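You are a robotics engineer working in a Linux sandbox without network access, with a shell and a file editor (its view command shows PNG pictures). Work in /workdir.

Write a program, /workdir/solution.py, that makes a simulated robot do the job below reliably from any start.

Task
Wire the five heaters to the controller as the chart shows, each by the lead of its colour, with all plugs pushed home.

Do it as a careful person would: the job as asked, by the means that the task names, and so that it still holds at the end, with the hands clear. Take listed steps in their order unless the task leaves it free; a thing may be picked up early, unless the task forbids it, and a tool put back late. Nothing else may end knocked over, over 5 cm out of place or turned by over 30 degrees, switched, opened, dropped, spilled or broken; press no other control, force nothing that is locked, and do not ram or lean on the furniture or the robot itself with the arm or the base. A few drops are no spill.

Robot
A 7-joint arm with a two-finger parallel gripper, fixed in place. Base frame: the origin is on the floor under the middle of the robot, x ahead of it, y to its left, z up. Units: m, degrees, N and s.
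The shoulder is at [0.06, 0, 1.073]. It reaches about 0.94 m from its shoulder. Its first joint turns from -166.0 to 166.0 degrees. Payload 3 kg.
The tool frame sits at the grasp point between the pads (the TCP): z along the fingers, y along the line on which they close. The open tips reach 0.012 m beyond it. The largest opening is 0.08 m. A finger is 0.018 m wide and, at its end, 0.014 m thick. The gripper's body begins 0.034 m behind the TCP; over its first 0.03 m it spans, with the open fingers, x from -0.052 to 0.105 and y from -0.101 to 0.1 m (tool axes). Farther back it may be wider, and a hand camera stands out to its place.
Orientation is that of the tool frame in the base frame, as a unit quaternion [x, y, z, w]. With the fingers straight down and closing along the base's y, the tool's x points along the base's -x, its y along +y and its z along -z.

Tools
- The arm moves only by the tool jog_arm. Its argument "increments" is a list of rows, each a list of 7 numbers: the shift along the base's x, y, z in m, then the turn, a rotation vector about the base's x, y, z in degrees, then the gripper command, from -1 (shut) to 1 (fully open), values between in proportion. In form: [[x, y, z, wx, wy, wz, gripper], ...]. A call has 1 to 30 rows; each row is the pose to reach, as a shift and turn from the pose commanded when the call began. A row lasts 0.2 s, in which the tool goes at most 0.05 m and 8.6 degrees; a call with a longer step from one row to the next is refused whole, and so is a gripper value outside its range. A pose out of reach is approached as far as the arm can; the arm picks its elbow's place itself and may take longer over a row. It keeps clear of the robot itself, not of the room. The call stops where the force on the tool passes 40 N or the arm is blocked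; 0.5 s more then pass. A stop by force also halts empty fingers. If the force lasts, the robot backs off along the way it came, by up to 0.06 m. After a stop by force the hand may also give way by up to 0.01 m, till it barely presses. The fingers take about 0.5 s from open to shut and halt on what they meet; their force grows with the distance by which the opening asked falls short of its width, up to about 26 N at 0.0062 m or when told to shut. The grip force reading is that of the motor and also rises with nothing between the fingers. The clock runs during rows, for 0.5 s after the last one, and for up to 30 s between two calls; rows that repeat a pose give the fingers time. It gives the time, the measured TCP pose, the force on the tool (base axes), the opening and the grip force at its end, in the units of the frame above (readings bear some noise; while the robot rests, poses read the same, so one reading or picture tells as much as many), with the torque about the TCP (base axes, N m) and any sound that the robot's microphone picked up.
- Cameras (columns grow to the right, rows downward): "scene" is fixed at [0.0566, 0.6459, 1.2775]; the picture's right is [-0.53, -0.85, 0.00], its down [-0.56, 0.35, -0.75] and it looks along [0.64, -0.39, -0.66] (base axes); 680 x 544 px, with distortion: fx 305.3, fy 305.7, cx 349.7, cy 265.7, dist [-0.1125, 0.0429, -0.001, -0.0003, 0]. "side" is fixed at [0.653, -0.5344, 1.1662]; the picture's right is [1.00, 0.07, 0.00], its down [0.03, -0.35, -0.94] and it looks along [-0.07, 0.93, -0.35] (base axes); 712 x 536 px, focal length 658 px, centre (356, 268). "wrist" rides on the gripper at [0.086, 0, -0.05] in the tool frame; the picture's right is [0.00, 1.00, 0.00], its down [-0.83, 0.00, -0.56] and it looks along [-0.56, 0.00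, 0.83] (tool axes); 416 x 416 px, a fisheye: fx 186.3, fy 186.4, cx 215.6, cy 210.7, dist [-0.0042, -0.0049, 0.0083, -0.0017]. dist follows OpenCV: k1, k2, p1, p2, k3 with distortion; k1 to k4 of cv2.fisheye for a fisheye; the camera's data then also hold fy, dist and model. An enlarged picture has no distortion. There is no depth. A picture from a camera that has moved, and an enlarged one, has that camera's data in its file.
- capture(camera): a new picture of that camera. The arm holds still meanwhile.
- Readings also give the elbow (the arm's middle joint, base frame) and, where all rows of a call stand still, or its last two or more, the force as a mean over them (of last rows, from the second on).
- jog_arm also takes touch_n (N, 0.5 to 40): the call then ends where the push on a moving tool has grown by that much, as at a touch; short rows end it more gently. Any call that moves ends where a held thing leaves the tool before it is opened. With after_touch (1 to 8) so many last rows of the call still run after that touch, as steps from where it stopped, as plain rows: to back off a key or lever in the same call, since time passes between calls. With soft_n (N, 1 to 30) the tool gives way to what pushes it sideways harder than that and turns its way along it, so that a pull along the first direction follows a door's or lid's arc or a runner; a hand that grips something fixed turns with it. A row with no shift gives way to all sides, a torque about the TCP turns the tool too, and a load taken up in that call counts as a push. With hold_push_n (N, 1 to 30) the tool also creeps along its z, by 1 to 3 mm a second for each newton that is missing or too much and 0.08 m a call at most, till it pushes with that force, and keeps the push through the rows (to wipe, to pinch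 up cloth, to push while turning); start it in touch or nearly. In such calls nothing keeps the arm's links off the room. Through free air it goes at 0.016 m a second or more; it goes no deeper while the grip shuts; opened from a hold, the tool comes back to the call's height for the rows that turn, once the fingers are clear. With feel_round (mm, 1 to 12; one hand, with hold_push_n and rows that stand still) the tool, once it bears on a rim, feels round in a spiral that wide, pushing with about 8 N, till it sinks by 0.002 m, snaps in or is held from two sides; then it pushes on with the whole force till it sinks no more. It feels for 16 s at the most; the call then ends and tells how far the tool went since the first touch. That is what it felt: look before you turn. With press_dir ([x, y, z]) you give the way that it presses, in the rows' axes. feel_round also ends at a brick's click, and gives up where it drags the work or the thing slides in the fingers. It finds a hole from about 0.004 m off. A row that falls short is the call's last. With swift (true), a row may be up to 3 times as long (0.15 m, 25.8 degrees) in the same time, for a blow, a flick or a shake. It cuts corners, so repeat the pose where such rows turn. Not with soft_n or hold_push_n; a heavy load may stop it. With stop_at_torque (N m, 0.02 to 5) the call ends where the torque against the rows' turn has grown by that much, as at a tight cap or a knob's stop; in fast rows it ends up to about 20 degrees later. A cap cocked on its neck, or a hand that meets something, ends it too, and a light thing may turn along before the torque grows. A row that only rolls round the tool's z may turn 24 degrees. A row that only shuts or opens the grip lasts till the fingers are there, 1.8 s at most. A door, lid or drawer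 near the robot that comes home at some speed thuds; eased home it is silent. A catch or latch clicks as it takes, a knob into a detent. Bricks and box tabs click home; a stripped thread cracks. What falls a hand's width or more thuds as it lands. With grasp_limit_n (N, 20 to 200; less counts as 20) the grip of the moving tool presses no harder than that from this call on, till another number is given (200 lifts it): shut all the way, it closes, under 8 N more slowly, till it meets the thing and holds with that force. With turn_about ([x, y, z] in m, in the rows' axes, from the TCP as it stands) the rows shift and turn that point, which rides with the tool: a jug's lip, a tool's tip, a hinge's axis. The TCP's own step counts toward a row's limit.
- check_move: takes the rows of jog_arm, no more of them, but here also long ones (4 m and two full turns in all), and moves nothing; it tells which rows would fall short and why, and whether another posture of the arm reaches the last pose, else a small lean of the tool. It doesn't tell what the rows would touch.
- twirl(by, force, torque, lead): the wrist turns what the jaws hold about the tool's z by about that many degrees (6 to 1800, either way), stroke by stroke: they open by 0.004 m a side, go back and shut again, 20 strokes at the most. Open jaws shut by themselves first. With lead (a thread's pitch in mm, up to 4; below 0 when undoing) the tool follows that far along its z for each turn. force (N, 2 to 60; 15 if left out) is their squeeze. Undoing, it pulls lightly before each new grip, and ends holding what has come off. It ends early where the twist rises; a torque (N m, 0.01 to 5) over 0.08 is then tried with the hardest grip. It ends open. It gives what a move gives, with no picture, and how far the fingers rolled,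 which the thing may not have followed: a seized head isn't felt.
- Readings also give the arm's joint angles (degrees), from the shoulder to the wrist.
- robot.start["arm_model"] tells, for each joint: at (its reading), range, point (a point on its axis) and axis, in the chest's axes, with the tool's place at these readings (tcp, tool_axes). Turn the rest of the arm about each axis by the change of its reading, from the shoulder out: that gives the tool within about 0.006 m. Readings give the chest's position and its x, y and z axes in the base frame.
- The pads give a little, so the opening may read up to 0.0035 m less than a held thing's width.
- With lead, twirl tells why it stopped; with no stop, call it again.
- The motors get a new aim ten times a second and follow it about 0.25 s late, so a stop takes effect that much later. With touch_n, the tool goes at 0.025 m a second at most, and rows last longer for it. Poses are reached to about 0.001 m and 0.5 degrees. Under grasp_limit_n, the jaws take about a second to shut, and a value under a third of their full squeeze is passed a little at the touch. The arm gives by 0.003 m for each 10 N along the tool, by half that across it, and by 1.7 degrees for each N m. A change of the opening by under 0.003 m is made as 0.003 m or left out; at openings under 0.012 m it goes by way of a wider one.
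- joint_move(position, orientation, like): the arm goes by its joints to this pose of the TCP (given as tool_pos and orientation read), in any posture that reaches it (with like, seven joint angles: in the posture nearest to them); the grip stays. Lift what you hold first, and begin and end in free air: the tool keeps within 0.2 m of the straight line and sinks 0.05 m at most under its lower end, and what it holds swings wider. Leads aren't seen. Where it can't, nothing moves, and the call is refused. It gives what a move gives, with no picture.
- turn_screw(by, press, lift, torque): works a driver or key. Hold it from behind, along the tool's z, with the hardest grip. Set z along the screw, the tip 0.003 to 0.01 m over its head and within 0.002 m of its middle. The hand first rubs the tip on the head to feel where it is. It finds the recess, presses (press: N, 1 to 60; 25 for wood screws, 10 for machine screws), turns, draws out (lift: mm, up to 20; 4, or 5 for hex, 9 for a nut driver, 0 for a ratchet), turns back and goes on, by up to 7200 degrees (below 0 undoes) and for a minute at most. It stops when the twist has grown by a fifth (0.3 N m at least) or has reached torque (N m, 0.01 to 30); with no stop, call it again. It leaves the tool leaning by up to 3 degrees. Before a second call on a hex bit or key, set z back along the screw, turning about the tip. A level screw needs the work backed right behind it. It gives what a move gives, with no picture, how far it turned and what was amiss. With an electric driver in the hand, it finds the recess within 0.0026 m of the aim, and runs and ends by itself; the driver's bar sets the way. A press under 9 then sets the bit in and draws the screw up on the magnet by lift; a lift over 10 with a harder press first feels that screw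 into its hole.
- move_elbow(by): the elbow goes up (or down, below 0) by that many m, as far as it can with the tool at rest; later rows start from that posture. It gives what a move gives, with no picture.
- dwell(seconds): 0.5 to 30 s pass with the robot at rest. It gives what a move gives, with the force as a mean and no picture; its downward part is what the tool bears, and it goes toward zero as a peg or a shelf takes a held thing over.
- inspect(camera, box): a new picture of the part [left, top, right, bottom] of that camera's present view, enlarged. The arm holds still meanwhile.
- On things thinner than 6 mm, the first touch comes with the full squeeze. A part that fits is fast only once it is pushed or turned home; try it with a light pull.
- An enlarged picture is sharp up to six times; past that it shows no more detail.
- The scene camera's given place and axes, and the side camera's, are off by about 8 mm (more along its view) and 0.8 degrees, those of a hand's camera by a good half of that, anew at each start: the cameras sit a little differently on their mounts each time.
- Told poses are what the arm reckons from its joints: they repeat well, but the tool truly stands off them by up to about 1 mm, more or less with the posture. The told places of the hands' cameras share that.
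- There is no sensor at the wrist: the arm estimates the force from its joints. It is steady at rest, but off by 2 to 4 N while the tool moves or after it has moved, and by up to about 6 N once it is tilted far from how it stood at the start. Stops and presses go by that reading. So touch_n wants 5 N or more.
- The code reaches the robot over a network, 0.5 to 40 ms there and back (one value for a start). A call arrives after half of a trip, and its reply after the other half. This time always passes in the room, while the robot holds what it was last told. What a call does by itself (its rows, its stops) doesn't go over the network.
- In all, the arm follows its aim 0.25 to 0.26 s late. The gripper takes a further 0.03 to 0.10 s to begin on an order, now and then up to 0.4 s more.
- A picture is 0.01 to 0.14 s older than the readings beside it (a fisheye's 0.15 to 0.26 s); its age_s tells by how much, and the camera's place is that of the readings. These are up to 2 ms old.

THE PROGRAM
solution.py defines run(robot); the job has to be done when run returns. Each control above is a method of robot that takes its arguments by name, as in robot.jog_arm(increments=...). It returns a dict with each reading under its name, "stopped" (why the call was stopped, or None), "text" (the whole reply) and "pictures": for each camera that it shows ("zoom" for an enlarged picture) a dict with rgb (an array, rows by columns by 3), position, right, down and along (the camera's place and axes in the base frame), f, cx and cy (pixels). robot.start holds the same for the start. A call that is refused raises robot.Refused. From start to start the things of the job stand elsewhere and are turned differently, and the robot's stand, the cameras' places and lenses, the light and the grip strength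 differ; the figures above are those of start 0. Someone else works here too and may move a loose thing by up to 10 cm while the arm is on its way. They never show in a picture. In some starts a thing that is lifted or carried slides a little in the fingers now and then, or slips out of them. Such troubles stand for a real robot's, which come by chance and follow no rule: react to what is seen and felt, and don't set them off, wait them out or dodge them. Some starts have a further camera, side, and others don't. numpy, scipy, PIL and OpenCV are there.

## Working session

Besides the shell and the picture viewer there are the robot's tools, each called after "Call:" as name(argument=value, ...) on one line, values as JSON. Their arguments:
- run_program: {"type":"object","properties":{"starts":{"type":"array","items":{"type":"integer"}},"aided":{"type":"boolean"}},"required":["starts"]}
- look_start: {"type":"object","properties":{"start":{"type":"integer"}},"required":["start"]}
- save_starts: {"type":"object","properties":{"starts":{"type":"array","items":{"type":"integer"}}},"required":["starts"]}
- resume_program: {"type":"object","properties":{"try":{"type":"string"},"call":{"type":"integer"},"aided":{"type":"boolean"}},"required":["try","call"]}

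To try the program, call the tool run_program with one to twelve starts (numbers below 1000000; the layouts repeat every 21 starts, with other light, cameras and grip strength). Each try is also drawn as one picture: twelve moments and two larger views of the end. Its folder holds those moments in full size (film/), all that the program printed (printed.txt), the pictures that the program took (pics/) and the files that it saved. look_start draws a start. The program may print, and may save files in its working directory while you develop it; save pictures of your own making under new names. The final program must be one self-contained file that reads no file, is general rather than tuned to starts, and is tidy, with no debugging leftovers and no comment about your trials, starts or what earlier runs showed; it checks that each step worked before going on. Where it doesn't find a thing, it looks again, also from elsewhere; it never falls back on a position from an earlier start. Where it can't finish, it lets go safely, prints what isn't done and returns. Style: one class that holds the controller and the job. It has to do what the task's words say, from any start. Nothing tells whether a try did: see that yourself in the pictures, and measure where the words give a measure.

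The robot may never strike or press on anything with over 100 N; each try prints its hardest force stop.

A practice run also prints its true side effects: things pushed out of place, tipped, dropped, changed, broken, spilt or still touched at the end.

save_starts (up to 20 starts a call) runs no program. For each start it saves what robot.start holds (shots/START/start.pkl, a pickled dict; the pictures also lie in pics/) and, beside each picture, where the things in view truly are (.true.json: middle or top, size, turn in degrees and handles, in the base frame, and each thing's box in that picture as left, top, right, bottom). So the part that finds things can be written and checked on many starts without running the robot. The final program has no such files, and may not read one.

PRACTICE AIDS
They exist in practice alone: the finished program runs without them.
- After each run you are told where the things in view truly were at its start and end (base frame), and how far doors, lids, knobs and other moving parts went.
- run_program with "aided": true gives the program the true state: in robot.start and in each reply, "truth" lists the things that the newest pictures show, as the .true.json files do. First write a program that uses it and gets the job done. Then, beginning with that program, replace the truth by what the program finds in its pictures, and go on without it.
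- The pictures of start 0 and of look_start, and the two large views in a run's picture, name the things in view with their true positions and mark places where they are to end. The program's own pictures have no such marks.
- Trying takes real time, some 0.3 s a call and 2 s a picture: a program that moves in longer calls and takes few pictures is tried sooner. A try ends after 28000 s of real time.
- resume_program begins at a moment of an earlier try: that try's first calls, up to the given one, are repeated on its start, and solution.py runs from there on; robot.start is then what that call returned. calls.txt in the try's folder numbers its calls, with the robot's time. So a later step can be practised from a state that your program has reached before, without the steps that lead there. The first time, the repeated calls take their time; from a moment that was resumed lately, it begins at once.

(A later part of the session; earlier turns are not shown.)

```bash
cd /workdir; cat dev/final.sh; ls dev | head -80; wc -l dev/p1_head.py dev/p1b_chart.py dev/p1c_plugs.py dev/p2_arm.py
```

```text
#!/bin/bash
cd /workdir
python - <<'P'
import re
s=''.join(open('dev/'+f).read() for f in ('p1_head.py','p1b_chart.py','p1c_plugs.py','p2_arm.py'))
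s=s.replace('    def note(self, *what):\n        pass\n\n','')
s=re.sub(r'\n *self\.note\(.*','',s)
s=re.sub(r'\n{4,}','\n\n\n',s)
open('solution.py','w').write(s)
P
python -m pyflakes solution.py; python -c "compile(open('solution.py').read(),'s','exec')"; awk 'length>120{print FNR": "length}' solution.py; grep -n "note" solution.py; wc solution.py
ba1.py
base.py
bm.py
brief.sh
bs.py
build.sh
c1.py
c2.py
cal0.pkl
cl.py
cov.py
debug.py
e1.py
e2.py
ed.py
ev.py
exp_10.py
exp_11.py
exp_2.py
exp_3.py
exp_4.py
exp_5.py
exp_6.py
exp_7.py
exp_8.py
exp_9.py
exp_lw.py
final.sh
final_candidate1.py
fitshow.py
geo.py
h2.py
h3.py
h4.py
he.py
hv.py
k1.py
k10.py
k2.py
k3.py
k4.py
k5.py
k6.py
k7.py
k8.py
k9.py
kin.py
lg.py
lw.py
maps.py
mkheld.py
mkmaps.py
mkset.py
mont.py
off.py
p1_head.py
p1b_chart.py
p1c_plugs.py
p1c_v2.py
p1c_v3.py
p1c_v4.py
p2_arm.py
p2_arm_v1.py
p2_arm_v2.py
p2_arm_v3.py
p2_arm_v4.py
p2_arm_v5.py
p2_arm_v6.py
p2_arm_v7.py
p2_arm_v8.py
pv.py
r1.py
replay.py
resume.py
s1.py
st.py
st2.py
st3.py
sv.py
sv2.py
  287 dev/p1_head.py
   84 dev/p1b_chart.py
  235 dev/p1c_plugs.py
  891 dev/p2_arm.py
 1497 total
```

```bash
cd /workdir; dev/final.sh; sed -n 1,380p solution.py
```

```text
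 1480  9148 78256 solution.py
"""Wire five heaters to a controller with patch leads, as a chart shows."""
import itertools
from contextlib import suppress
from functools import partial
from types import SimpleNamespace as Record

import cv2
import numpy as np
from scipy.optimize import least_squares, linear_sum_assignment
from scipy.spatial.transform import Rotation

UP = np.array([0.0, 0.0, 1.0])
COLOURS = ("red", "yellow", "green", "blue", "black")
# Log RGB, less its mean, of the first four of them against the bench top.
TINTS = np.array([[0.59, -0.33, -0.26], [0.33, 0.19, -0.52], [-0.36, 0.33, 0.03], [-0.57, -0.09, 0.66]])
SIDES = ("controller", "heaters")
MOST_STEPS = 80
USUAL_BENCH_HEIGHT = 0.73   # only aims the first look; the height is measured afterwards

# The hand camera's place and axes (right, down, along) in the tool frame.
LENS = np.array([0.086, 0.0, -0.05])
LENS_AXES = np.array([[0.0, 1.0, 0.0], [-0.8266, 0.0, -0.5628], [-0.5628, 0.0, 0.8266]])

# A plug: barrel, metal pin ahead of it, black sleeve behind it. Lengths in m.
BARREL_R, BARREL_L = 0.0075, 0.032
PIN_R, PIN_L = 0.003, 0.030
SLEEVE_R, SLEEVE_L = 0.0045, 0.010
CABLE_R, CABLE_L = 0.002, 0.52
HOLE_R, RING_R = 0.0035, 0.0097
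HEATER_SOCKET_HEIGHT, CASE_HEIGHT, HEATER_HEIGHT = 0.030, 0.078, 0.098

FINGER_REACH = 0.012        # of the finger tips beyond the TCP
LEAN = 23                   # of the fingers towards a held plug's pin, so that the hand clears the heaters
CARRY_HEIGHT = 0.078        # of the TCP over the bench
PUSHES = (26, 30, 34)       # N, one after the other until a plug is home


class Trouble(Exception):
    """A step did not work."""


# ---------------------------------------------------------------- geometry

def unit(v):
    v = np.asarray(v, float)
    return v / np.linalg.norm(v, axis=-1, keepdims=True)


def level(v):
    """The horizontal unit vector that v points along."""
    return unit([v[0], v[1], 0.0])


def turned(v, degrees, axis=UP):
    return Rotation.from_rotvec(np.asarray(axis) * degrees, degrees=True).apply(v)


def angle_between(a, b):
    """The turn about the vertical from a to b, in degrees."""
    return np.degrees(np.arctan2(a[0] * b[1] - a[1] * b[0], a[0] * b[0] + a[1] * b[1]))


def hand_axes(heading, lean):
    """Tool axes with the camera looking along heading and the fingers leaning that way."""
    ahead = level(heading)
    c, s = np.cos(np.radians(lean)), np.sin(np.radians(lean))
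    x, z = -c * ahead - s * UP, s * ahead - c * UP
    return np.column_stack([x, np.cross(z, x), z])


def grid(origin, ex, ey, xs, ys):
    """Points of a plane as an array of rows (ys) by columns (xs) by 3."""
    return origin + np.asarray(xs)[None, :, None] * ex + np.asarray(ys)[:, None, None] * ey


def combinations(*values):
    return np.array(list(itertools.product(*values)), float)


def span(half, step):
    n = int(round(half / step))
    return np.arange(-n, n + 1) * step


# ---------------------------------------------------------------- pictures

def as_view(picture):
    return Record(rgb=picture["rgb"], place=np.array(picture["position"], float),
                  axes=np.array([picture[k] for k in ("right", "down", "along")], float),
                  f=np.array([picture["f"], picture.get("fy", picture["f"])]),
                  centre=np.array([picture["cx"], picture["cy"]]),
                  model=picture.get("model"), dist=picture.get("dist"))


def changed(record, **fields):
    return Record(**{**vars(record), **fields})


def remounted(view, mount):
    """A hand camera's view, with the shift and turn of its mount (camera axes) put right."""
    return changed(view, place=view.place + mount[:3] @ view.axes,
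                   axes=Rotation.from_rotvec(mount[3:]).as_matrix() @ view.axes)


def project(view, points):
    local = (np.asarray(points) - view.place) @ view.axes.T
    xy, z = local[..., :2], local[..., 2:]
    if view.model == "fisheye":
        r = np.linalg.norm(xy, axis=-1, keepdims=True) + 1e-12
        t = np.arctan2(r, z)
        xy = xy * t * np.polyval([*view.dist[3::-1], 1.0], np.minimum(t * t, 1.6)) / r
    else:
        xy = xy / np.maximum(z, 1e-3)
        if view.model:
            r2 = np.minimum((xy * xy).sum(-1, keepdims=True), 2.5)
            xy = xy * (1 + view.dist[0] * r2 + view.dist[1] * r2 * r2)
    return xy * view.f + view.centre


def rays(view, pixels):
    """Lines of sight of an enlarged (undistorted) picture."""
    xy = (np.asarray(pixels, float) - view.centre) / view.f
    return unit(np.concatenate([xy, np.ones_like(xy[..., :1])], -1) @ view.axes)


def on_plane(view, pixels, origin, normal):
    d = rays(view, pixels)
    return view.place + d * (((origin - view.place) @ normal) / (d @ normal))[..., None]


def triangulate(sightings):
    """The point nearest to the lines of sight of (view, pixel) pairs."""
    across = [np.eye(3) - np.outer(rays(v, px), rays(v, px)) for v, px in sightings]
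    return np.linalg.solve(sum(across), sum(a @ v.place for a, (v, _) in zip(across, sightings)))


def lookup(image, pixels):
    """Image values at pixels, an array of rows by columns by 2."""
    pixels = np.asarray(pixels, np.float32)
    return cv2.remap(image, pixels[..., 0], pixels[..., 1], cv2.INTER_LINEAR,
                     borderMode=cv2.BORDER_REPLICATE)


def inside(view, pixels):
    size = np.array(view.rgb.shape[1::-1])
    seen = ((pixels >= 0) & (pixels <= size - 1)).all(-1)
    if view.model == "fisheye":
        seen &= np.linalg.norm(pixels - view.centre, axis=-1) < 0.47 * size.min()
    return seen


def rectify(view, points):
    """The picture as it falls on a grid of points, and which of them it covers."""
    pixels = project(view, points)
    return lookup(view.rgb.astype(np.float32), pixels), inside(view, pixels)


def peaks(score, least, apart):
    """Local maxima of a score map as rows of (column, row, value), the best first."""
    top = cv2.dilate(score, np.ones((2 * apart + 1,) * 2, np.uint8))
    found = []
    for y, x in zip(*np.nonzero((score >= top) & (score > least))):
        if 0 < y < score.shape[0] - 1 and 0 < x < score.shape[1] - 1:
            shift = [0.5 * (a - c) / min(a - 2 * b + c, -1e-9)
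                     for a, b, c in (score[y, x - 1:x + 2], score[y - 1:y + 2, x])]
            found.append((x + shift[0], y + shift[1], score[y, x]))
    return np.array(sorted(found, key=lambda p: -p[2])).reshape(-1, 3)


def correlate(image, pattern):
    """Normalised correlation with an odd-sized pattern, at the image's own size."""
    rows, columns = pattern.shape[0] // 2, pattern.shape[1] // 2
    padded = cv2.copyMakeBorder(image, rows, rows, columns, columns, cv2.BORDER_REPLICATE)
    return cv2.matchTemplate(padded, pattern.astype(np.float32), cv2.TM_CCOEFF_NORMED)


# ---------------------------------------------------------------- finding the bench and sockets

def find_strands(view):
    """Long, thin red, green or blue lines on a light ground."""
    step = 0.003
    points = grid(USUAL_BENCH_HEIGHT * UP, *np.eye(3)[:2], span(1.1, step), span(1.1, step))
    image, seen = rectify(view, points)
    if not seen.any():
        return []
    ground = cv2.medianBlur(image.astype(np.uint8), 15).astype(np.float32)
    tint = np.log(cv2.GaussianBlur(image, (0, 0), 0.8) + 8) - np.log(ground + 8)
    light = seen & (ground.mean(2) > 0.5 * np.percentile(image.mean(2)[seen], 97))
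    strands = []
    for own, others in ((0, [1, 2]), (1, [0]), (2, [0])):
        mask = (light & (tint[..., own] > tint[..., others].max(2) + 0.07)
                & (tint[..., own] > tint.max(2) - 0.01) & (tint[..., others].mean(2) < -0.1))
        _, labels, boxes, _ = cv2.connectedComponentsWithStats(cv2.dilate(mask.astype(np.uint8), np.ones((6, 6))))
        for k, length in enumerate(np.hypot(boxes[:, 2], boxes[:, 3]) * step):
            if 0.38 < length < 0.8 and boxes[k, 4] * step ** 2 / length < 0.04:
                line = points[labels == k]
                way = np.linalg.svd(line - line.mean(0), full_matrices=False)[2][0]
                strands.append(Record(colour=own, length=length, middle=line.mean(0), way=way))
    return strands


def find_bundle(strands):
    """The middle of strands that pass for leads lying side by side, and the way across them
    that points away from the robot; None if there are none."""
    bundles = [[s for s in strands if abs(s.way @ first.way) > 0.93 and np.linalg.norm(s.middle - first.middle) < 0.28]
               for first in strands]
    bundles = [b for b in bundles if len({s.colour for s in b}) > 1 or max(s.length for s in b) > CABLE_L + 0.09]
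    if not bundles:
        return None
    bundle = max(bundles, key=lambda bundle: sum(s.length for s in bundle))
    middle = np.median([s.middle for s in bundle], axis=0)
    across = [np.cross(UP, s.way) for s in bundle]
    return middle, level(sum(a * np.sign(a @ middle) for a in across))


def socket_pattern(step, ringed):
    """A socket face-on: a dark hole in a light plate, or in a light ring on black."""
    r = np.hypot(*np.meshgrid(*[span(0.012 if ringed else 0.007, step)] * 2))
    light = np.clip((r - HOLE_R) / step + 0.5, 0, 1)
    if ringed:
        light *= np.clip((RING_R - r) / step + 0.5, 0, 1)
    return cv2.GaussianBlur(light.astype(np.float32), (0, 0), 0.0004 / step + 0.3)


def find_socket_row(view, near, inward, ringed):
    """Pixels of five evenly spaced sockets, left to right, on a face about at near."""
    step, right = 0.0008, np.cross(inward, UP)
    points = grid(near, right, UP, span(0.45, step), span(0.13, step))
    image, seen = rectify(view, points)
    grey = image.mean(2)
    rings, holes = (np.max([correlate(grey, socket_pattern(step / scale, kind))
                            for scale in (0.7, 0.85, 1.0, 1.2, 1.45)], 0) for kind in (True, False))
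    score = rings if ringed else holes * (cv2.dilate(rings, np.ones((5, 5), np.uint8)) < 0.6)
    spots = peaks((score * seen).astype(np.float32), 0.6, 8)[:40]
    if len(spots) < 5:
        return None
    pixels = project(view, lookup(points.astype(np.float32), spots[None, :, :2])[0])
    flat = on_plane(view, pixels, near, UP)
    best, best_score = None, 0.0
    for a, b in itertools.permutations(range(len(spots)), 2):
        row = flat[b] - flat[a]
        if 0.13 < row @ right < 0.32 and abs(row @ inward) < 0.45 * (row @ right):
            off = np.linalg.norm(flat[a] + np.linspace(0, 1, 5)[:, None, None] * row - flat, axis=2)
            members = off.argmin(1)
            if off.min(1).max() < 0.005 and spots[members, 2].sum() > best_score:
                best, best_score = pixels[members], spots[members, 2].sum()
    return best


def triangulate_row(sightings):
    """Five level, evenly spaced sockets that two (view, pixels) sightings agree on, or None."""
    for pair in itertools.combinations(sightings, 2):
        if np.linalg.norm(pair[0][0].place - pair[1][0].place) > 0.05:
            row = np.array([triangulate([(view, pixels[k]) for view, pixels in pair]) for k in range(5)])
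            steps = np.diff(row, axis=0)
            if (max(np.abs(project(view, row) - pixels).max() for view, pixels in pair) < 3
                    and np.abs(steps - steps.mean(0)).max() < 0.005 and np.ptp(row[:, 2]) < 0.012
                    and 0.04 < np.linalg.norm(steps.mean(0)) < 0.07):
                return row
    return None


def find_socket(view, near, inward, ringed, within):
    """The pixel of the socket that lies within that distance of near, or None."""
    step = 0.00025
    offsets = span(within + 0.012, step)
    points = grid(near, np.cross(inward, UP), UP, offsets, offsets)
    image, seen = rectify(view, points)
    close = np.linalg.norm(points - near, axis=2) < within + 0.001
    spots = peaks(correlate(image.mean(2), socket_pattern(step, ringed)), 0.72, 8)
    for x, y, _ in spots:
        if (close & seen)[int(y), int(x)]:
            return project(view, near + (x - len(offsets) // 2) * step * np.cross(inward, UP)
                           + (y - len(offsets) // 2) * step * UP)
    return None


def fit_mount(sightings, points):
    """The hand camera's mounting error and the points, from (view, index, pixel) sightings."""
    def residuals(x):
        moved = points + x[6:].reshape(-1, 3)
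        misses = [project(remounted(view, x[:6]), moved[k]) - pixel for view, k, pixel in sightings]
        return np.concatenate([*misses, 0.3 * x[:3] / 0.004, 0.3 * x[3:6] / 0.008])

    fit = least_squares(residuals, np.zeros(6 + points.size), x_scale=1e-3, loss="soft_l1", f_scale=0.7)
    return fit.x[:6], points + fit.x[6:].reshape(-1, 3), np.median(np.abs(fit.fun))


# ---------------------------------------------------------------- reading the chart

def blobs(mask):
    """The connected parts of a mask as arrays of (column, row), the largest first."""
    count, labels = cv2.connectedComponents(mask.astype(np.uint8), connectivity=4)
    return sorted((np.argwhere(labels == k)[:, ::-1] for k in range(1, count)), key=len, reverse=True)


def light_parts(grey):
    return grey > cv2.threshold(np.clip(grey, 0, 255).astype(np.uint8), 0, 255, cv2.THRESH_OTSU)[0]


def hull_mask(shape, pixels, shrink):
    mask = cv2.fillConvexPoly(np.zeros(shape, np.uint8), cv2.convexHull(pixels.astype(np.int32)), 1)
    return cv2.erode(mask, np.ones((2 * shrink + 1,) * 2, np.uint8), borderValue=0) > 0


def lettering(grey, last_sign=False):
    """The print on the light field of a picture, cut out with a narrow margin."""
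    light = light_parts(grey)
    field = hull_mask(grey.shape, blobs(light)[0], 2)
    signs = blobs(field & ~light)
    signs = [s for s in signs if np.ptp(s[:, 1]) > 0.4 * np.ptp(signs[0][:, 1])]
    if not signs:
        raise Trouble("no print was found")
    ink = max(signs, key=lambda s: s[:, 0].max()) if last_sign else np.concatenate(signs)
    (left, top), (right, bottom) = np.maximum(ink.min(0) - 3, 0), ink.max(0) + 4
    return grey[top:bottom, left:right]


def likeness(word, label):
    """How well a cut-out word matches the print that fills a label."""
    room = np.array(label.shape[::-1])
    scores = []
    for stretch, fill in combinations(np.geomspace(0.8, 1.25, 7), np.geomspace(0.62, 1.0, 20)):
        size = np.array(word.shape[::-1]) * [stretch, 1]
        size = (size * fill / (size / room).max()).astype(int)
        pattern = cv2.GaussianBlur(cv2.resize(word, size.tolist(), interpolation=cv2.INTER_AREA), (0, 0), 1.0)
        scores.append(cv2.matchTemplate(label, pattern, cv2.TM_CCOEFF_NORMED).max())
    return max(scores)


def pair_up(words, labels):
    """For each word of the chart, the index of the label that reads the same."""
    scores = np.array([[likeness(word, label) for label in labels] for word in words])
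    orders = np.array(list(itertools.permutations(range(len(labels)))))
    fits = scores[np.arange(len(words)), orders]
    second, best = fits.sum(1).argsort()[-2:]
    if fits[best].min() < 0.6 or fits[best].sum() - fits[second].sum() < 0.12:
        raise Trouble("the chart and the labels could not be matched")
    return orders[best]


def chart_rows(view):
    """The chart's rows as (colour, zone lettering, heater lettering)."""
    image = cv2.resize(view.rgb[::-1, ::-1], None, fx=2, fy=2, interpolation=cv2.INTER_CUBIC).astype(np.float32)
    white = np.percentile(image.reshape(-1, 3), 93, axis=0)
    light = (image / white).min(2) > 0.62
    for board in blobs(light)[:4]:
        width = np.ptp(board[:, 0])
        bars = [b for b in blobs(hull_mask(light.shape, board, 4) & ~light)
                if 0.25 * width < np.ptp(b[:, 0]) < 0.6 * width and np.ptp(b[:, 1]) < 0.3 * np.ptp(b[:, 0])]
        if len(bars) == len(COLOURS):
            break
    else:
        raise Trouble("the chart was not found")
    bars.sort(key=lambda b: b[:, 1].mean())
    ends = [[b[np.abs(b[:, 0] - edge) < 0.08 * np.ptp(b[:, 0])] for edge in (b[:, 0].min(), b[:, 0].max())]
            for b in bars]
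    paints = [np.median(image[e[:, 1], e[:, 0]], axis=0) / white for e in map(np.concatenate, ends)]
    colours = linear_sum_assignment(-colour_shares(np.array(paints)))[1]
    regular = np.array([(x, 80 * k + 46) for k in range(len(bars)) for x in (300, 660)], np.float32)
    warp = cv2.findHomography(np.array([e.mean(0) for pair in ends for e in pair]), regular)[0]
    sheet = cv2.warpPerspective(image.mean(2), warp, (960, 80 * len(bars)), borderMode=cv2.BORDER_REPLICATE)
    return [(COLOURS[c], lettering(row[:, 140:278], True), lettering(row[:, 682:]))
            for c, row in zip(colours, np.split(sheet, len(bars)))]


def label_above(view, socket, right, numbered):
    step = 0.0004
    points = grid(socket, right, UP, span(0.011 if numbered else 0.023, step), 0.0212 - span(0.0106, step))
    return cv2.GaussianBlur(rectify(view, points)[0].mean(2), (0, 0), 0.7)


# ---------------------------------------------------------------- finding plugs

def colour_shares(ratios, least=(0.6, 0.8, 0.4, 0.65)):
    """How far (0 to 1) each of COLOURS fits, for RGB values given as ratios to the bench top's."""
    logs = np.log(np.asarray(ratios, np.float32) + 0.04)
    bright = logs.mean(-1, keepdims=True)
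    along = (logs - bright) @ unit(TINTS).T.astype(np.float32)
    across = np.sqrt(np.maximum(((logs - bright) ** 2).sum(-1, keepdims=True) - along ** 2, 0))
python3.13: No module named pyflakes
```

```bash
cd /workdir; sed -n 380,760p solution.py
```

```text
    across = np.sqrt(np.maximum(((logs - bright) ** 2).sum(-1, keepdims=True) - along ** 2, 0))
    hues = np.clip(2.2 * (along - 0.8 * across) / np.linalg.norm(TINTS, axis=1) - least, 0, 1)
    hues[..., 1:2] *= np.clip((bright + 1.0) / 0.4, 0, 1)
    dark = np.clip((2.5 * np.minimum(along[..., 3:], 0.15) - bright - 0.65) / 0.3, 0, 1)
    return np.concatenate([hues, dark * (1 - hues.max(-1, keepdims=True))], -1).astype(np.float32)


def by_colour(shares):
    return {colour: shares[..., k].copy() for k, colour in enumerate(COLOURS)}


def evenly_lit(ratios):
    """A map of the bench with the broad shade and glare taken out."""
    light = cv2.morphologyEx(cv2.convertScaleAbs(ratios[::4, ::4].mean(2), alpha=128), cv2.MORPH_CLOSE, np.ones((9, 9)))
    light = cv2.resize(cv2.medianBlur(light, 15), ratios.shape[1::-1]) / 128
    return (ratios / np.clip(light, 0.6, 1.3)[..., None]).astype(np.float32)


def with_shares(view, ground):
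    """The view with its colour maps, allowing for the hand's shade on the bench."""
    ratios = cv2.GaussianBlur(view.rgb.astype(np.float32), (0, 0), 0.6) / ground.astype(np.float32)
    light = ratios.min(2)
    ratios /= np.clip(np.percentile(light[light > 0.5 * np.percentile(light, 95)], 65), 0.5, 1)
    shares = colour_shares(ratios, least=0.3)   # a sheen pales the barrels
    return changed(view, ratios=ratios, shares=by_colour(shares))


def with_sheen(view, colour):
    """Seen from behind, a barrel's far end mirrors the bench: count half-dark greys as its colour."""
    bright = np.log(view.ratios + 0.04).mean(2)
    hues = np.max([view.shares[other] for other in COLOURS[:-1] if other != colour], 0)
    sheen = np.clip((-0.2 - bright) / 0.15, 0, 1) * np.clip((bright + 1.2) / 0.2, 0, 1) * (1 - hues)
    return changed(view, shares={**view.shares, colour: np.maximum(view.shares[colour], sheen).astype(np.float32)})


# A plug from above, in mm from the barrel's middle towards the pin: where, what, how much it counts.
PLUG_PATTERN = ((combinations(range(-14, 15, 4), (-6, -3, 0, 3, 6)), "barrel", 1.0),
                (combinations(range(-14, 15, 7), (-13, -11, 11, 13)), "own", -0.6),
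                (combinations((20, 23), (-6, -3, 3, 6)), "own", -0.4),
                (combinations((-23, -21), (-8, -6, 6, 8)), "own", -0.3),
                (combinations(range(24, 42, 4), (-1, 1)), "own", -0.2),
                (combinations((-24, -22, -20), (-2, 0, 2)), "black", 0.25),
                (combinations((19, 21, 23), (-2, 0, 2)), "black", -0.15),
                (combinations(range(-40, -29, 3), (0,)), "own", 0.25),
                (combinations(range(20, 42, 4), (-2, 0, 2)), "metal", 0.4))


def match_plug(maps, spot):
    """The best fit of a plug near a spot of the pattern's maps: (score, place, angle)."""
    angles = np.radians(np.arange(0, 360, 5))
    turns = np.array([[np.cos(angles), np.sin(angles)], [-np.sin(angles), np.cos(angles)]]).transpose(2, 0, 1)
    middles = spot + combinations(range(-10, 11, 2), (-1.5, 0, 1.5)) @ turns
    score = 0
    for points, kind, weight in PLUG_PATTERN:
        pixels = middles[:, :, None] + (points @ turns)[:, None]
        values = lookup(maps[kind], pixels.reshape(len(angles), -1, 2))
        score = score + weight * values.reshape(pixels.shape[:3]).mean(2)
    k, m = np.unravel_index(score.argmax(), score.shape)
    return score[k, m], middles[k, m], angles[k]


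def footprint(points, plug, margin):
    """Which of the points a plug covers, with a margin."""
    x, y, _ = np.moveaxis((points - plug.centre) @ frame_about(plug.axis).T, -1, 0)
    beyond = np.abs(x) - BARREL_L / 2
    return ((beyond < np.where(x > 0, PIN_L, SLEEVE_L) + margin)
            & (np.abs(y) < np.where(beyond < margin, BARREL_R, SLEEVE_R) + margin))


def pattern_maps(ratios, maps, colour, free):
    """The maps that PLUG_PATTERN names. free: where no plug of another colour lies."""
    logs = np.log(ratios + 0.04)
    bright, grey = logs.mean(2), np.clip((logs[..., 2] - logs[..., 0]) / 0.12, 0, 1)
    plain = free * (1 - np.max([maps[hue] for hue in COLOURS[:-1]], 0))
    own = barrel = maps[colour]
    if colour == "black":   # cables and shadows are as dark as a barrel, but not as wide as it is with its sheen
        own = own * free
        sheen = np.maximum(cv2.morphologyEx(own, cv2.MORPH_CLOSE, np.ones((7, 7))), grey)
        filled = np.maximum(own, np.minimum(sheen, plain * np.clip((-0.15 - bright) / 0.2, 0, 1)))
        disc = cv2.getStructuringElement(cv2.MORPH_ELLIPSE, (11, 11))
        barrel = cv2.morphologyEx(filled, cv2.MORPH_OPEN, disc) * (0.85 + 0.15 * grey)
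    return {"barrel": barrel, "own": own, "black": maps["black"] * free,
            "metal": plain * grey * np.clip((bright + 0.6) / 0.3, 0, 1)}


def find_plugs(points, maps, colour):
    """Plugs of a colour, the clearest first, in pattern maps that lie on a grid with 1 mm steps."""
    ex, ey = unit(points[0, 1] - points[0, 0]), unit(points[1, 0] - points[0, 0])
    spots = peaks(cv2.GaussianBlur(maps["barrel"], (0, 0), 5, borderType=cv2.BORDER_CONSTANT), 0.4, 6)[:12]
    found = []
    for score, (x, y), angle in sorted((match_plug(maps, s[:2]) for s in spots), key=lambda match: -match[0]):
        centre = points[0, 0] + 0.001 * (x * ex + y * ey)
        if score > 0.8 and all(np.linalg.norm(centre - plug.centre) > 0.02 for plug in found):
            found.append(Record(colour=colour, centre=centre, axis=np.cos(angle) * ex + np.sin(angle) * ey))
    return found


def cable_maps(points, ratios, plugs):
    """Colour maps of the cables alone: without the plugs, and without shadows taken for black."""
    shares = colour_shares(ratios, least=(0.35, 0.5, 0.25, 0.4))
    shares[..., -1] *= cv2.dilate(shares[..., :-1].max(2), np.ones((7, 7), np.uint8)) < 0.4
    for plug in plugs:
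        hidden = footprint(points, plug, 0.005)
        shares[hidden, COLOURS.index(plug.colour)] = shares[hidden, -1] = 0
    _, labels, boxes, _ = cv2.connectedComponentsWithStats((shares[..., -1] > 0.15).astype(np.uint8))
    shares[..., -1] *= (np.hypot(boxes[:, 2], boxes[:, 3]) > 45)[labels]
    return shares


def find_cable(points, share):
    """Places along a cable in a colour map, each with the way that it runs there."""
    ridge = cv2.GaussianBlur(share, (0, 0), 1.5)
    found = []
    for y, x in sorted(np.argwhere(ridge > 0.4), key=lambda p: -ridge[p[0], p[1]]):
        if ridge[y, x] > 0:
            window = np.s_[max(y - 9, 0):y + 10, max(x - 9, 0):x + 10]
            near = points[window][share[window] > 0.4]
            ridge[window] = 0
            if len(near) > 30:
                _, spread, ways = np.linalg.svd(near - near.mean(0), full_matrices=False)
                if spread[0] > 2 * spread[1]:
                    found.append((near.mean(0), ways[0]))
    return found


def frame_about(axis):
    """Rows: the axis, the level direction to its left, and the one above it."""
    left = unit(np.cross(UP, axis))
    return np.array([axis, left, np.cross(axis, left)])


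def outline(view, centre, axis):
    """Points all along a barrel's outline (in its own frame), their pixels and outward normals."""
    turn = np.linspace(0, 2 * np.pi, 48, endpoint=False)
    half, radius = BARREL_L / 2 - 0.0001, BARREL_R - 0.0001     # as they show in pictures
    rims = np.array([(x, radius * np.cos(a), radius * np.sin(a)) for x in (-half, half) for a in turn])
    pixels = project(view, centre + rims @ frame_about(axis))
    hull = cv2.convexHull(pixels.astype(np.float32), returnPoints=False).ravel()
    hull = np.append(hull, hull[0])
    steps = np.diff(pixels[hull], axis=0)
    way = np.append(0, np.cumsum(np.linalg.norm(steps, axis=1)))
    at = np.linspace(0, way[-1], 90, endpoint=False)
    points, spots = (np.column_stack([np.interp(at, way, c) for c in table[hull].T]) for table in (rims, pixels))
    normals = unit(steps[np.searchsorted(way, at, "right") - 1])[:, ::-1] * [1, -1]
    return points, spots, normals * np.sign(((spots - spots.mean(0)) * normals).sum(1))[:, None]


def find_edges(view, colour, spots, normals, reach, width):
    """Along each normal, the offset in pixels at which that colour ends, and how clear an edge it is."""
    step = width / 2
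    offsets = span(reach + 3 * step, step)
    pixels = spots[:, None] + offsets[None, :, None] * normals[:, None]
    share, ratios = lookup(view.shares[colour], pixels), np.sqrt(lookup(view.ratios, pixels))
    change = np.linalg.norm(ratios[:, 4:-2] - ratios[:, 2:-4], axis=2)
    strength = change * np.clip(share[:, :-6] - share[:, 6:], 0, 1)
    best = (strength * (1 - 0.4 * (offsets[3:-3] / reach) ** 2)).argmax(1)
    near = np.abs(np.arange(change.shape[1]) - best[:, None]) <= 2
    weights = near * change ** 3 + 1e-12
    return weights @ offsets[3:-3] / weights.sum(1), np.clip(strength.max(1) / 0.1 - 0.3, 0, 1)


def fit_barrel(views, colour, centre, axis, slack):
    """Fit a barrel's outline to the pictures. slack: how far it may be along, aside and above the
    guess (m) and turned to the side and up (radians). Gives centre, axis and each picture's support."""
    frame, slack = frame_about(axis), np.array(slack)

    def pose(x):
        return centre + x[:3] @ frame, unit(np.append(1, x[3:]) @ frame)

    def misses(x, edges):
        middle, way = pose(x)
        return [((project(view, middle + points @ frame_about(way)) - found) * normals).sum(1) / width
                for view, points, found, normals, _, width in edges]

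    def residuals(x, edges):
        return np.concatenate([m * e[4] for m, e in zip(misses(x, edges), edges)] + [x / slack])

    x = np.zeros(5)
    for reach in (0.006, 0.004, 0.0025, 0.0015, 0.001):
        edges = []
        for view in views:
            scale = view.f[0] / np.linalg.norm(centre - view.place)
            width = max(1.2, 0.0003 * scale)
            points, spots, normals = outline(view, *pose(x))
            offsets, clear = find_edges(view, colour, spots, normals, max(reach * scale, 2 * width), width)
            found = spots + offsets[:, None] * normals
            edges.append((view, points, found, normals, clear * inside(view, spots), width))
        x = least_squares(residuals, x, args=(edges,), x_scale=slack, loss="cauchy", f_scale=reach / 0.0015).x
    return *pose(x), [np.mean(e[4] * (np.abs(m) < 1.5)) for m, e in zip(misses(x, edges), edges)]


def other_end(end):
    return end[0], 1 - end[1]


def root_of(plug):
    """Where the cable leaves a plug."""
    return plug.centre - (BARREL_L / 2 + SLEEVE_L) * plug.axis


def sleeve_shows(view, centre, axis):
    """Whether the black sleeve is where it should be, so that the pin is at the other end."""
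    points = centre + combinations((-0.024, -0.022, -0.02), (-0.0015, 0, 0.0015), (0.002,)) @ frame_about(axis)
    return lookup(view.shares["black"], project(view, points)[None]).mean() > 0.5


# ---------------------------------------------------------------- room for the hand

def hand_points(width, gap):
    """The underside of the hand (tool frame) while its fingers go from a gap to a width."""
    tips = np.linspace(width / 2 + 0.001, gap / 2 + 0.014, 5)
    return np.concatenate([combinations(span(0.009, 0.0045), [*tips, *-tips], [FINGER_REACH]),
                           combinations((-0.009, 0.009), (-gap / 2 - 0.021, gap / 2 + 0.021), [-0.006]),
                           combinations((-0.018, 0.018), span(0.102, 0.017), [-0.035]),
                           combinations((-0.031, 0.031), span(0.102, 0.034), [-0.062]),
                           combinations([-0.053], span(0.03, 0.03), [-0.045]),
                           combinations((0.085, 0.1), span(0.018, 0.009), [-0.049])])


def top_of(plug, points):
    """How high a plug stands at each of the points, with a margin round it."""
    ahead = level(plug.axis)
    x, y = (points - plug.centre) @ ahead, (points - plug.centre) @ np.cross(UP, ahead)
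    beyond = np.abs(x) - BARREL_L / 2 - 0.002
    radius = np.select([beyond < 0, (x > 0) & (beyond < PIN_L), beyond < SLEEVE_L], [BARREL_R, PIN_R, SLEEVE_R], -1)
    return np.where(np.abs(y) < radius + 0.002, plug.centre[2] + x * plug.axis[2] + radius, 0)


class Wiring:
    """The arm's controller and the wiring job.

    Places on the bench are (right, inward, up) from the foot of the controller's middle socket.
    An end is a lead's colour and a side: 0 for the controller, 1 for the heater.
    """

    def __init__(self, robot):
        self.robot = robot
        self.reading = robot.start
        self.grip = 1.0
        self.settled = True
        self.snapped = False
        self.fisheye = as_view(robot.start["pictures"]["wrist"])
        self.mount = np.zeros(6)
        self.origin = self.right = self.inward = self.rows = None
        self.ground = self.edges = self.scene = self.reach = None
        self.sockets, self.seated, self.pressed_again = {}, set(), set()
        self.attempts, self.tried, self.mirages = [], [], []
        self.setbacks = 0       # failed steps in a row
        self.in_doubt = False   # whether the seated plugs need a look
        self.held = None

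    # ------------------------------------------------------------ moving

    @property
    def tcp(self):
        return np.array(self.reading["tool_pos"], float)

    @property
    def axes(self):
        return Rotation.from_quat(self.reading["orientation"]).as_matrix()

    def place(self, right, inward, up=0.0):
        return self.origin + right * self.right + inward * self.inward + up * UP

    def on_bench(self, points):
        return (points - self.origin) @ np.column_stack([self.right, self.inward, UP])

    def turn_to(self, axes):
        return Rotation.from_matrix(axes @ self.axes.T).as_rotvec(degrees=True)

    def listen(self):
        """A plug snaps as it goes home and pops as it is pulled out."""
        sounds = " ".join(line for line in self.reading["text"].splitlines() if line.startswith("heard"))
        self.snapped |= "snap" in sounds
        self.in_doubt |= "pop" in sounds

    def jog(self, shift=(0, 0, 0), turn=(0, 0, 0), step=0.035, rest=0, **options):
        """Shift and turn the tool in even rows. With options, tells whether they ended the move."""
        change = np.concatenate([shift, turn]).astype(float)
        count = max(1, int(np.ceil(max(np.linalg.norm(shift) / step, np.linalg.norm(turn) / 7.5))))
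        calls = -(-count // (30 - rest))
        count = -(-count // calls)
        rows = [[*map(float, change * k / count / calls), self.grip] for k in range(1, count + 1)]
        for _ in range(calls):
            self.reading = self.robot.jog_arm(increments=rows + rows[-1:] * rest, **options)
            self.listen()
            if self.reading["stopped"]:
                self.settled = False
                if not options:
                    raise Trouble("the arm was " + self.reading["stopped"])
                return True
        self.settled = rest >= 2 and "out of reach" not in self.reading["text"]
        return False

    def move(self, place, axes, within=0.005, **options):
        """Go to a pose. While a lead is held, a pull on it ends the move."""
        guard = {"touch_n": 14} if self.held is not None and "touch_n" not in options else {}
        if self.jog(place - self.tcp, self.turn_to(axes), **options, **guard):
            if guard:
                raise Trouble("the lead was caught or lost on the way")
        elif np.linalg.norm(place - self.tcp) > within:
            raise Trouble("the arm fell short")

    def rise(self):
        missing = CARRY_HEIGHT - self.on_bench(self.tcp)[2]
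        if missing > 0.005:
            self.move(self.tcp + missing * UP, self.axes, within=0.02, step=0.02)

    def set_gap(self, gap, now=True):
        self.grip = float(np.clip(gap / 0.04 - 1, -1, 1))
        if now:
            self.jog(rest=2)

    def reaches(self, place, axes, spare):
        """Whether the arm gets to a pose, and that much further from the robot."""
        rows = [[*map(float, place + beyond * level(place) - self.tcp), *map(float, self.turn_to(axes)), self.grip]
                for beyond in (0, spare)]
        return "would fall short" not in self.robot.check_move(increments=rows)["text"]

    # ------------------------------------------------------------ looking

    def enlarge(self, points):
        """An enlarged picture from the hand camera that takes in these points."""
        if not self.settled:
            self.reading, self.settled = self.robot.dwell(seconds=0.5), True
        lens = remounted(changed(self.fisheye, place=self.tcp + self.axes @ LENS,
                                 axes=LENS_AXES @ self.axes.T), self.mount)
        pixels = project(lens, np.reshape(points, (-1, 3)))
        size = self.fisheye.rgb.shape[0]
        half = np.clip(np.ptp(pixels, axis=0).max() / 2 + 2, 24, size / 3)
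        middle = np.clip((pixels.min(0) + pixels.max(0)) / 2, half, size - half)
        box = [int(round(edge)) for edge in (*(middle - half), *(middle + half))]
        reply = self.robot.inspect(camera="wrist", box=box)
        return remounted(as_view(reply["pictures"]["zoom"]), self.mount)

    def close_up(self, centre, size):
        return with_shares(self.enlarge(centre + size * np.concatenate([np.eye(3), -np.eye(3)])), self.ground)

    def aim(self, target, heading, lean, distance):
        """Put the hand camera at that distance, with the target on its axis."""
        axes = hand_axes(heading, lean)
        self.move(target - axes @ (LENS + distance * LENS_AXES[2]), axes, within=0.15, rest=2)

    def face(self, bearing):
        """Swing the hand round the robot, high over the benches, and look outwards and down."""
        present = angle_between([1, 0, 0], self.tcp)
        for heading in np.linspace(present, bearing, 2 + int(abs(bearing - present) / 30)):
            ahead = turned([1, 0, 0], heading)
            self.move(0.48 * ahead + (USUAL_BENCH_HEIGHT + 0.34) * UP, hand_axes(ahead, 0), within=0.2, rest=2)

    def unwind(self):
        """Where the elbow has swung aside or the wrist has flipped, go to a plain posture high over the bench."""
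        joints = self.reading["joint angles"]
        if abs(joints[2]) < 12 and abs(joints[4]) < 45:
            return
        for _ in range(12):     # at a joint's limit each call gains only a little
            if self.on_bench(self.tcp)[2] > 0.14 or self.jog(0.06 * UP, touch_n=9):
                break
        right, inward, up = self.on_bench(self.tcp)
        place, axes = self.place(right, min(inward, -0.12), max(up, 0.22)), hand_axes(self.inward, -8)
        like = [angle_between([1, 0, 0], place), 20, 0, 110, 0, 55, angle_between(self.inward, place)]
        if up > CARRY_HEIGHT:
            with suppress(self.robot.Refused):
                self.reading = self.robot.joint_move(position=place.tolist(), like=[float(q) for q in like],
                                                     orientation=Rotation.from_matrix(axes).as_quat().tolist())
                self.settled = False

    def approach(self, place, axes):
        """Cross the bench at the present height, and only then lean the hand and come down to a pose."""
        over = self.place(self.on_bench(place)[0], *self.on_bench(self.tcp)[1:])
        if np.linalg.norm(over - self.tcp) > 0.1:
            self.move(over, self.axes, within=np.inf)
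            self.unwind()
        self.move(place, axes, rest=2)

    # ------------------------------------------------------------ surveying

    def find_leads_roughly(self):
        """Yields where the leads seem to lie: by the first pictures, then by a look round with the hand."""
        strands = [s for picture in self.robot.start["pictures"].values() for s in find_strands(as_view(picture))]
        bearing = angle_between([1, 0, 0], self.tcp)
```

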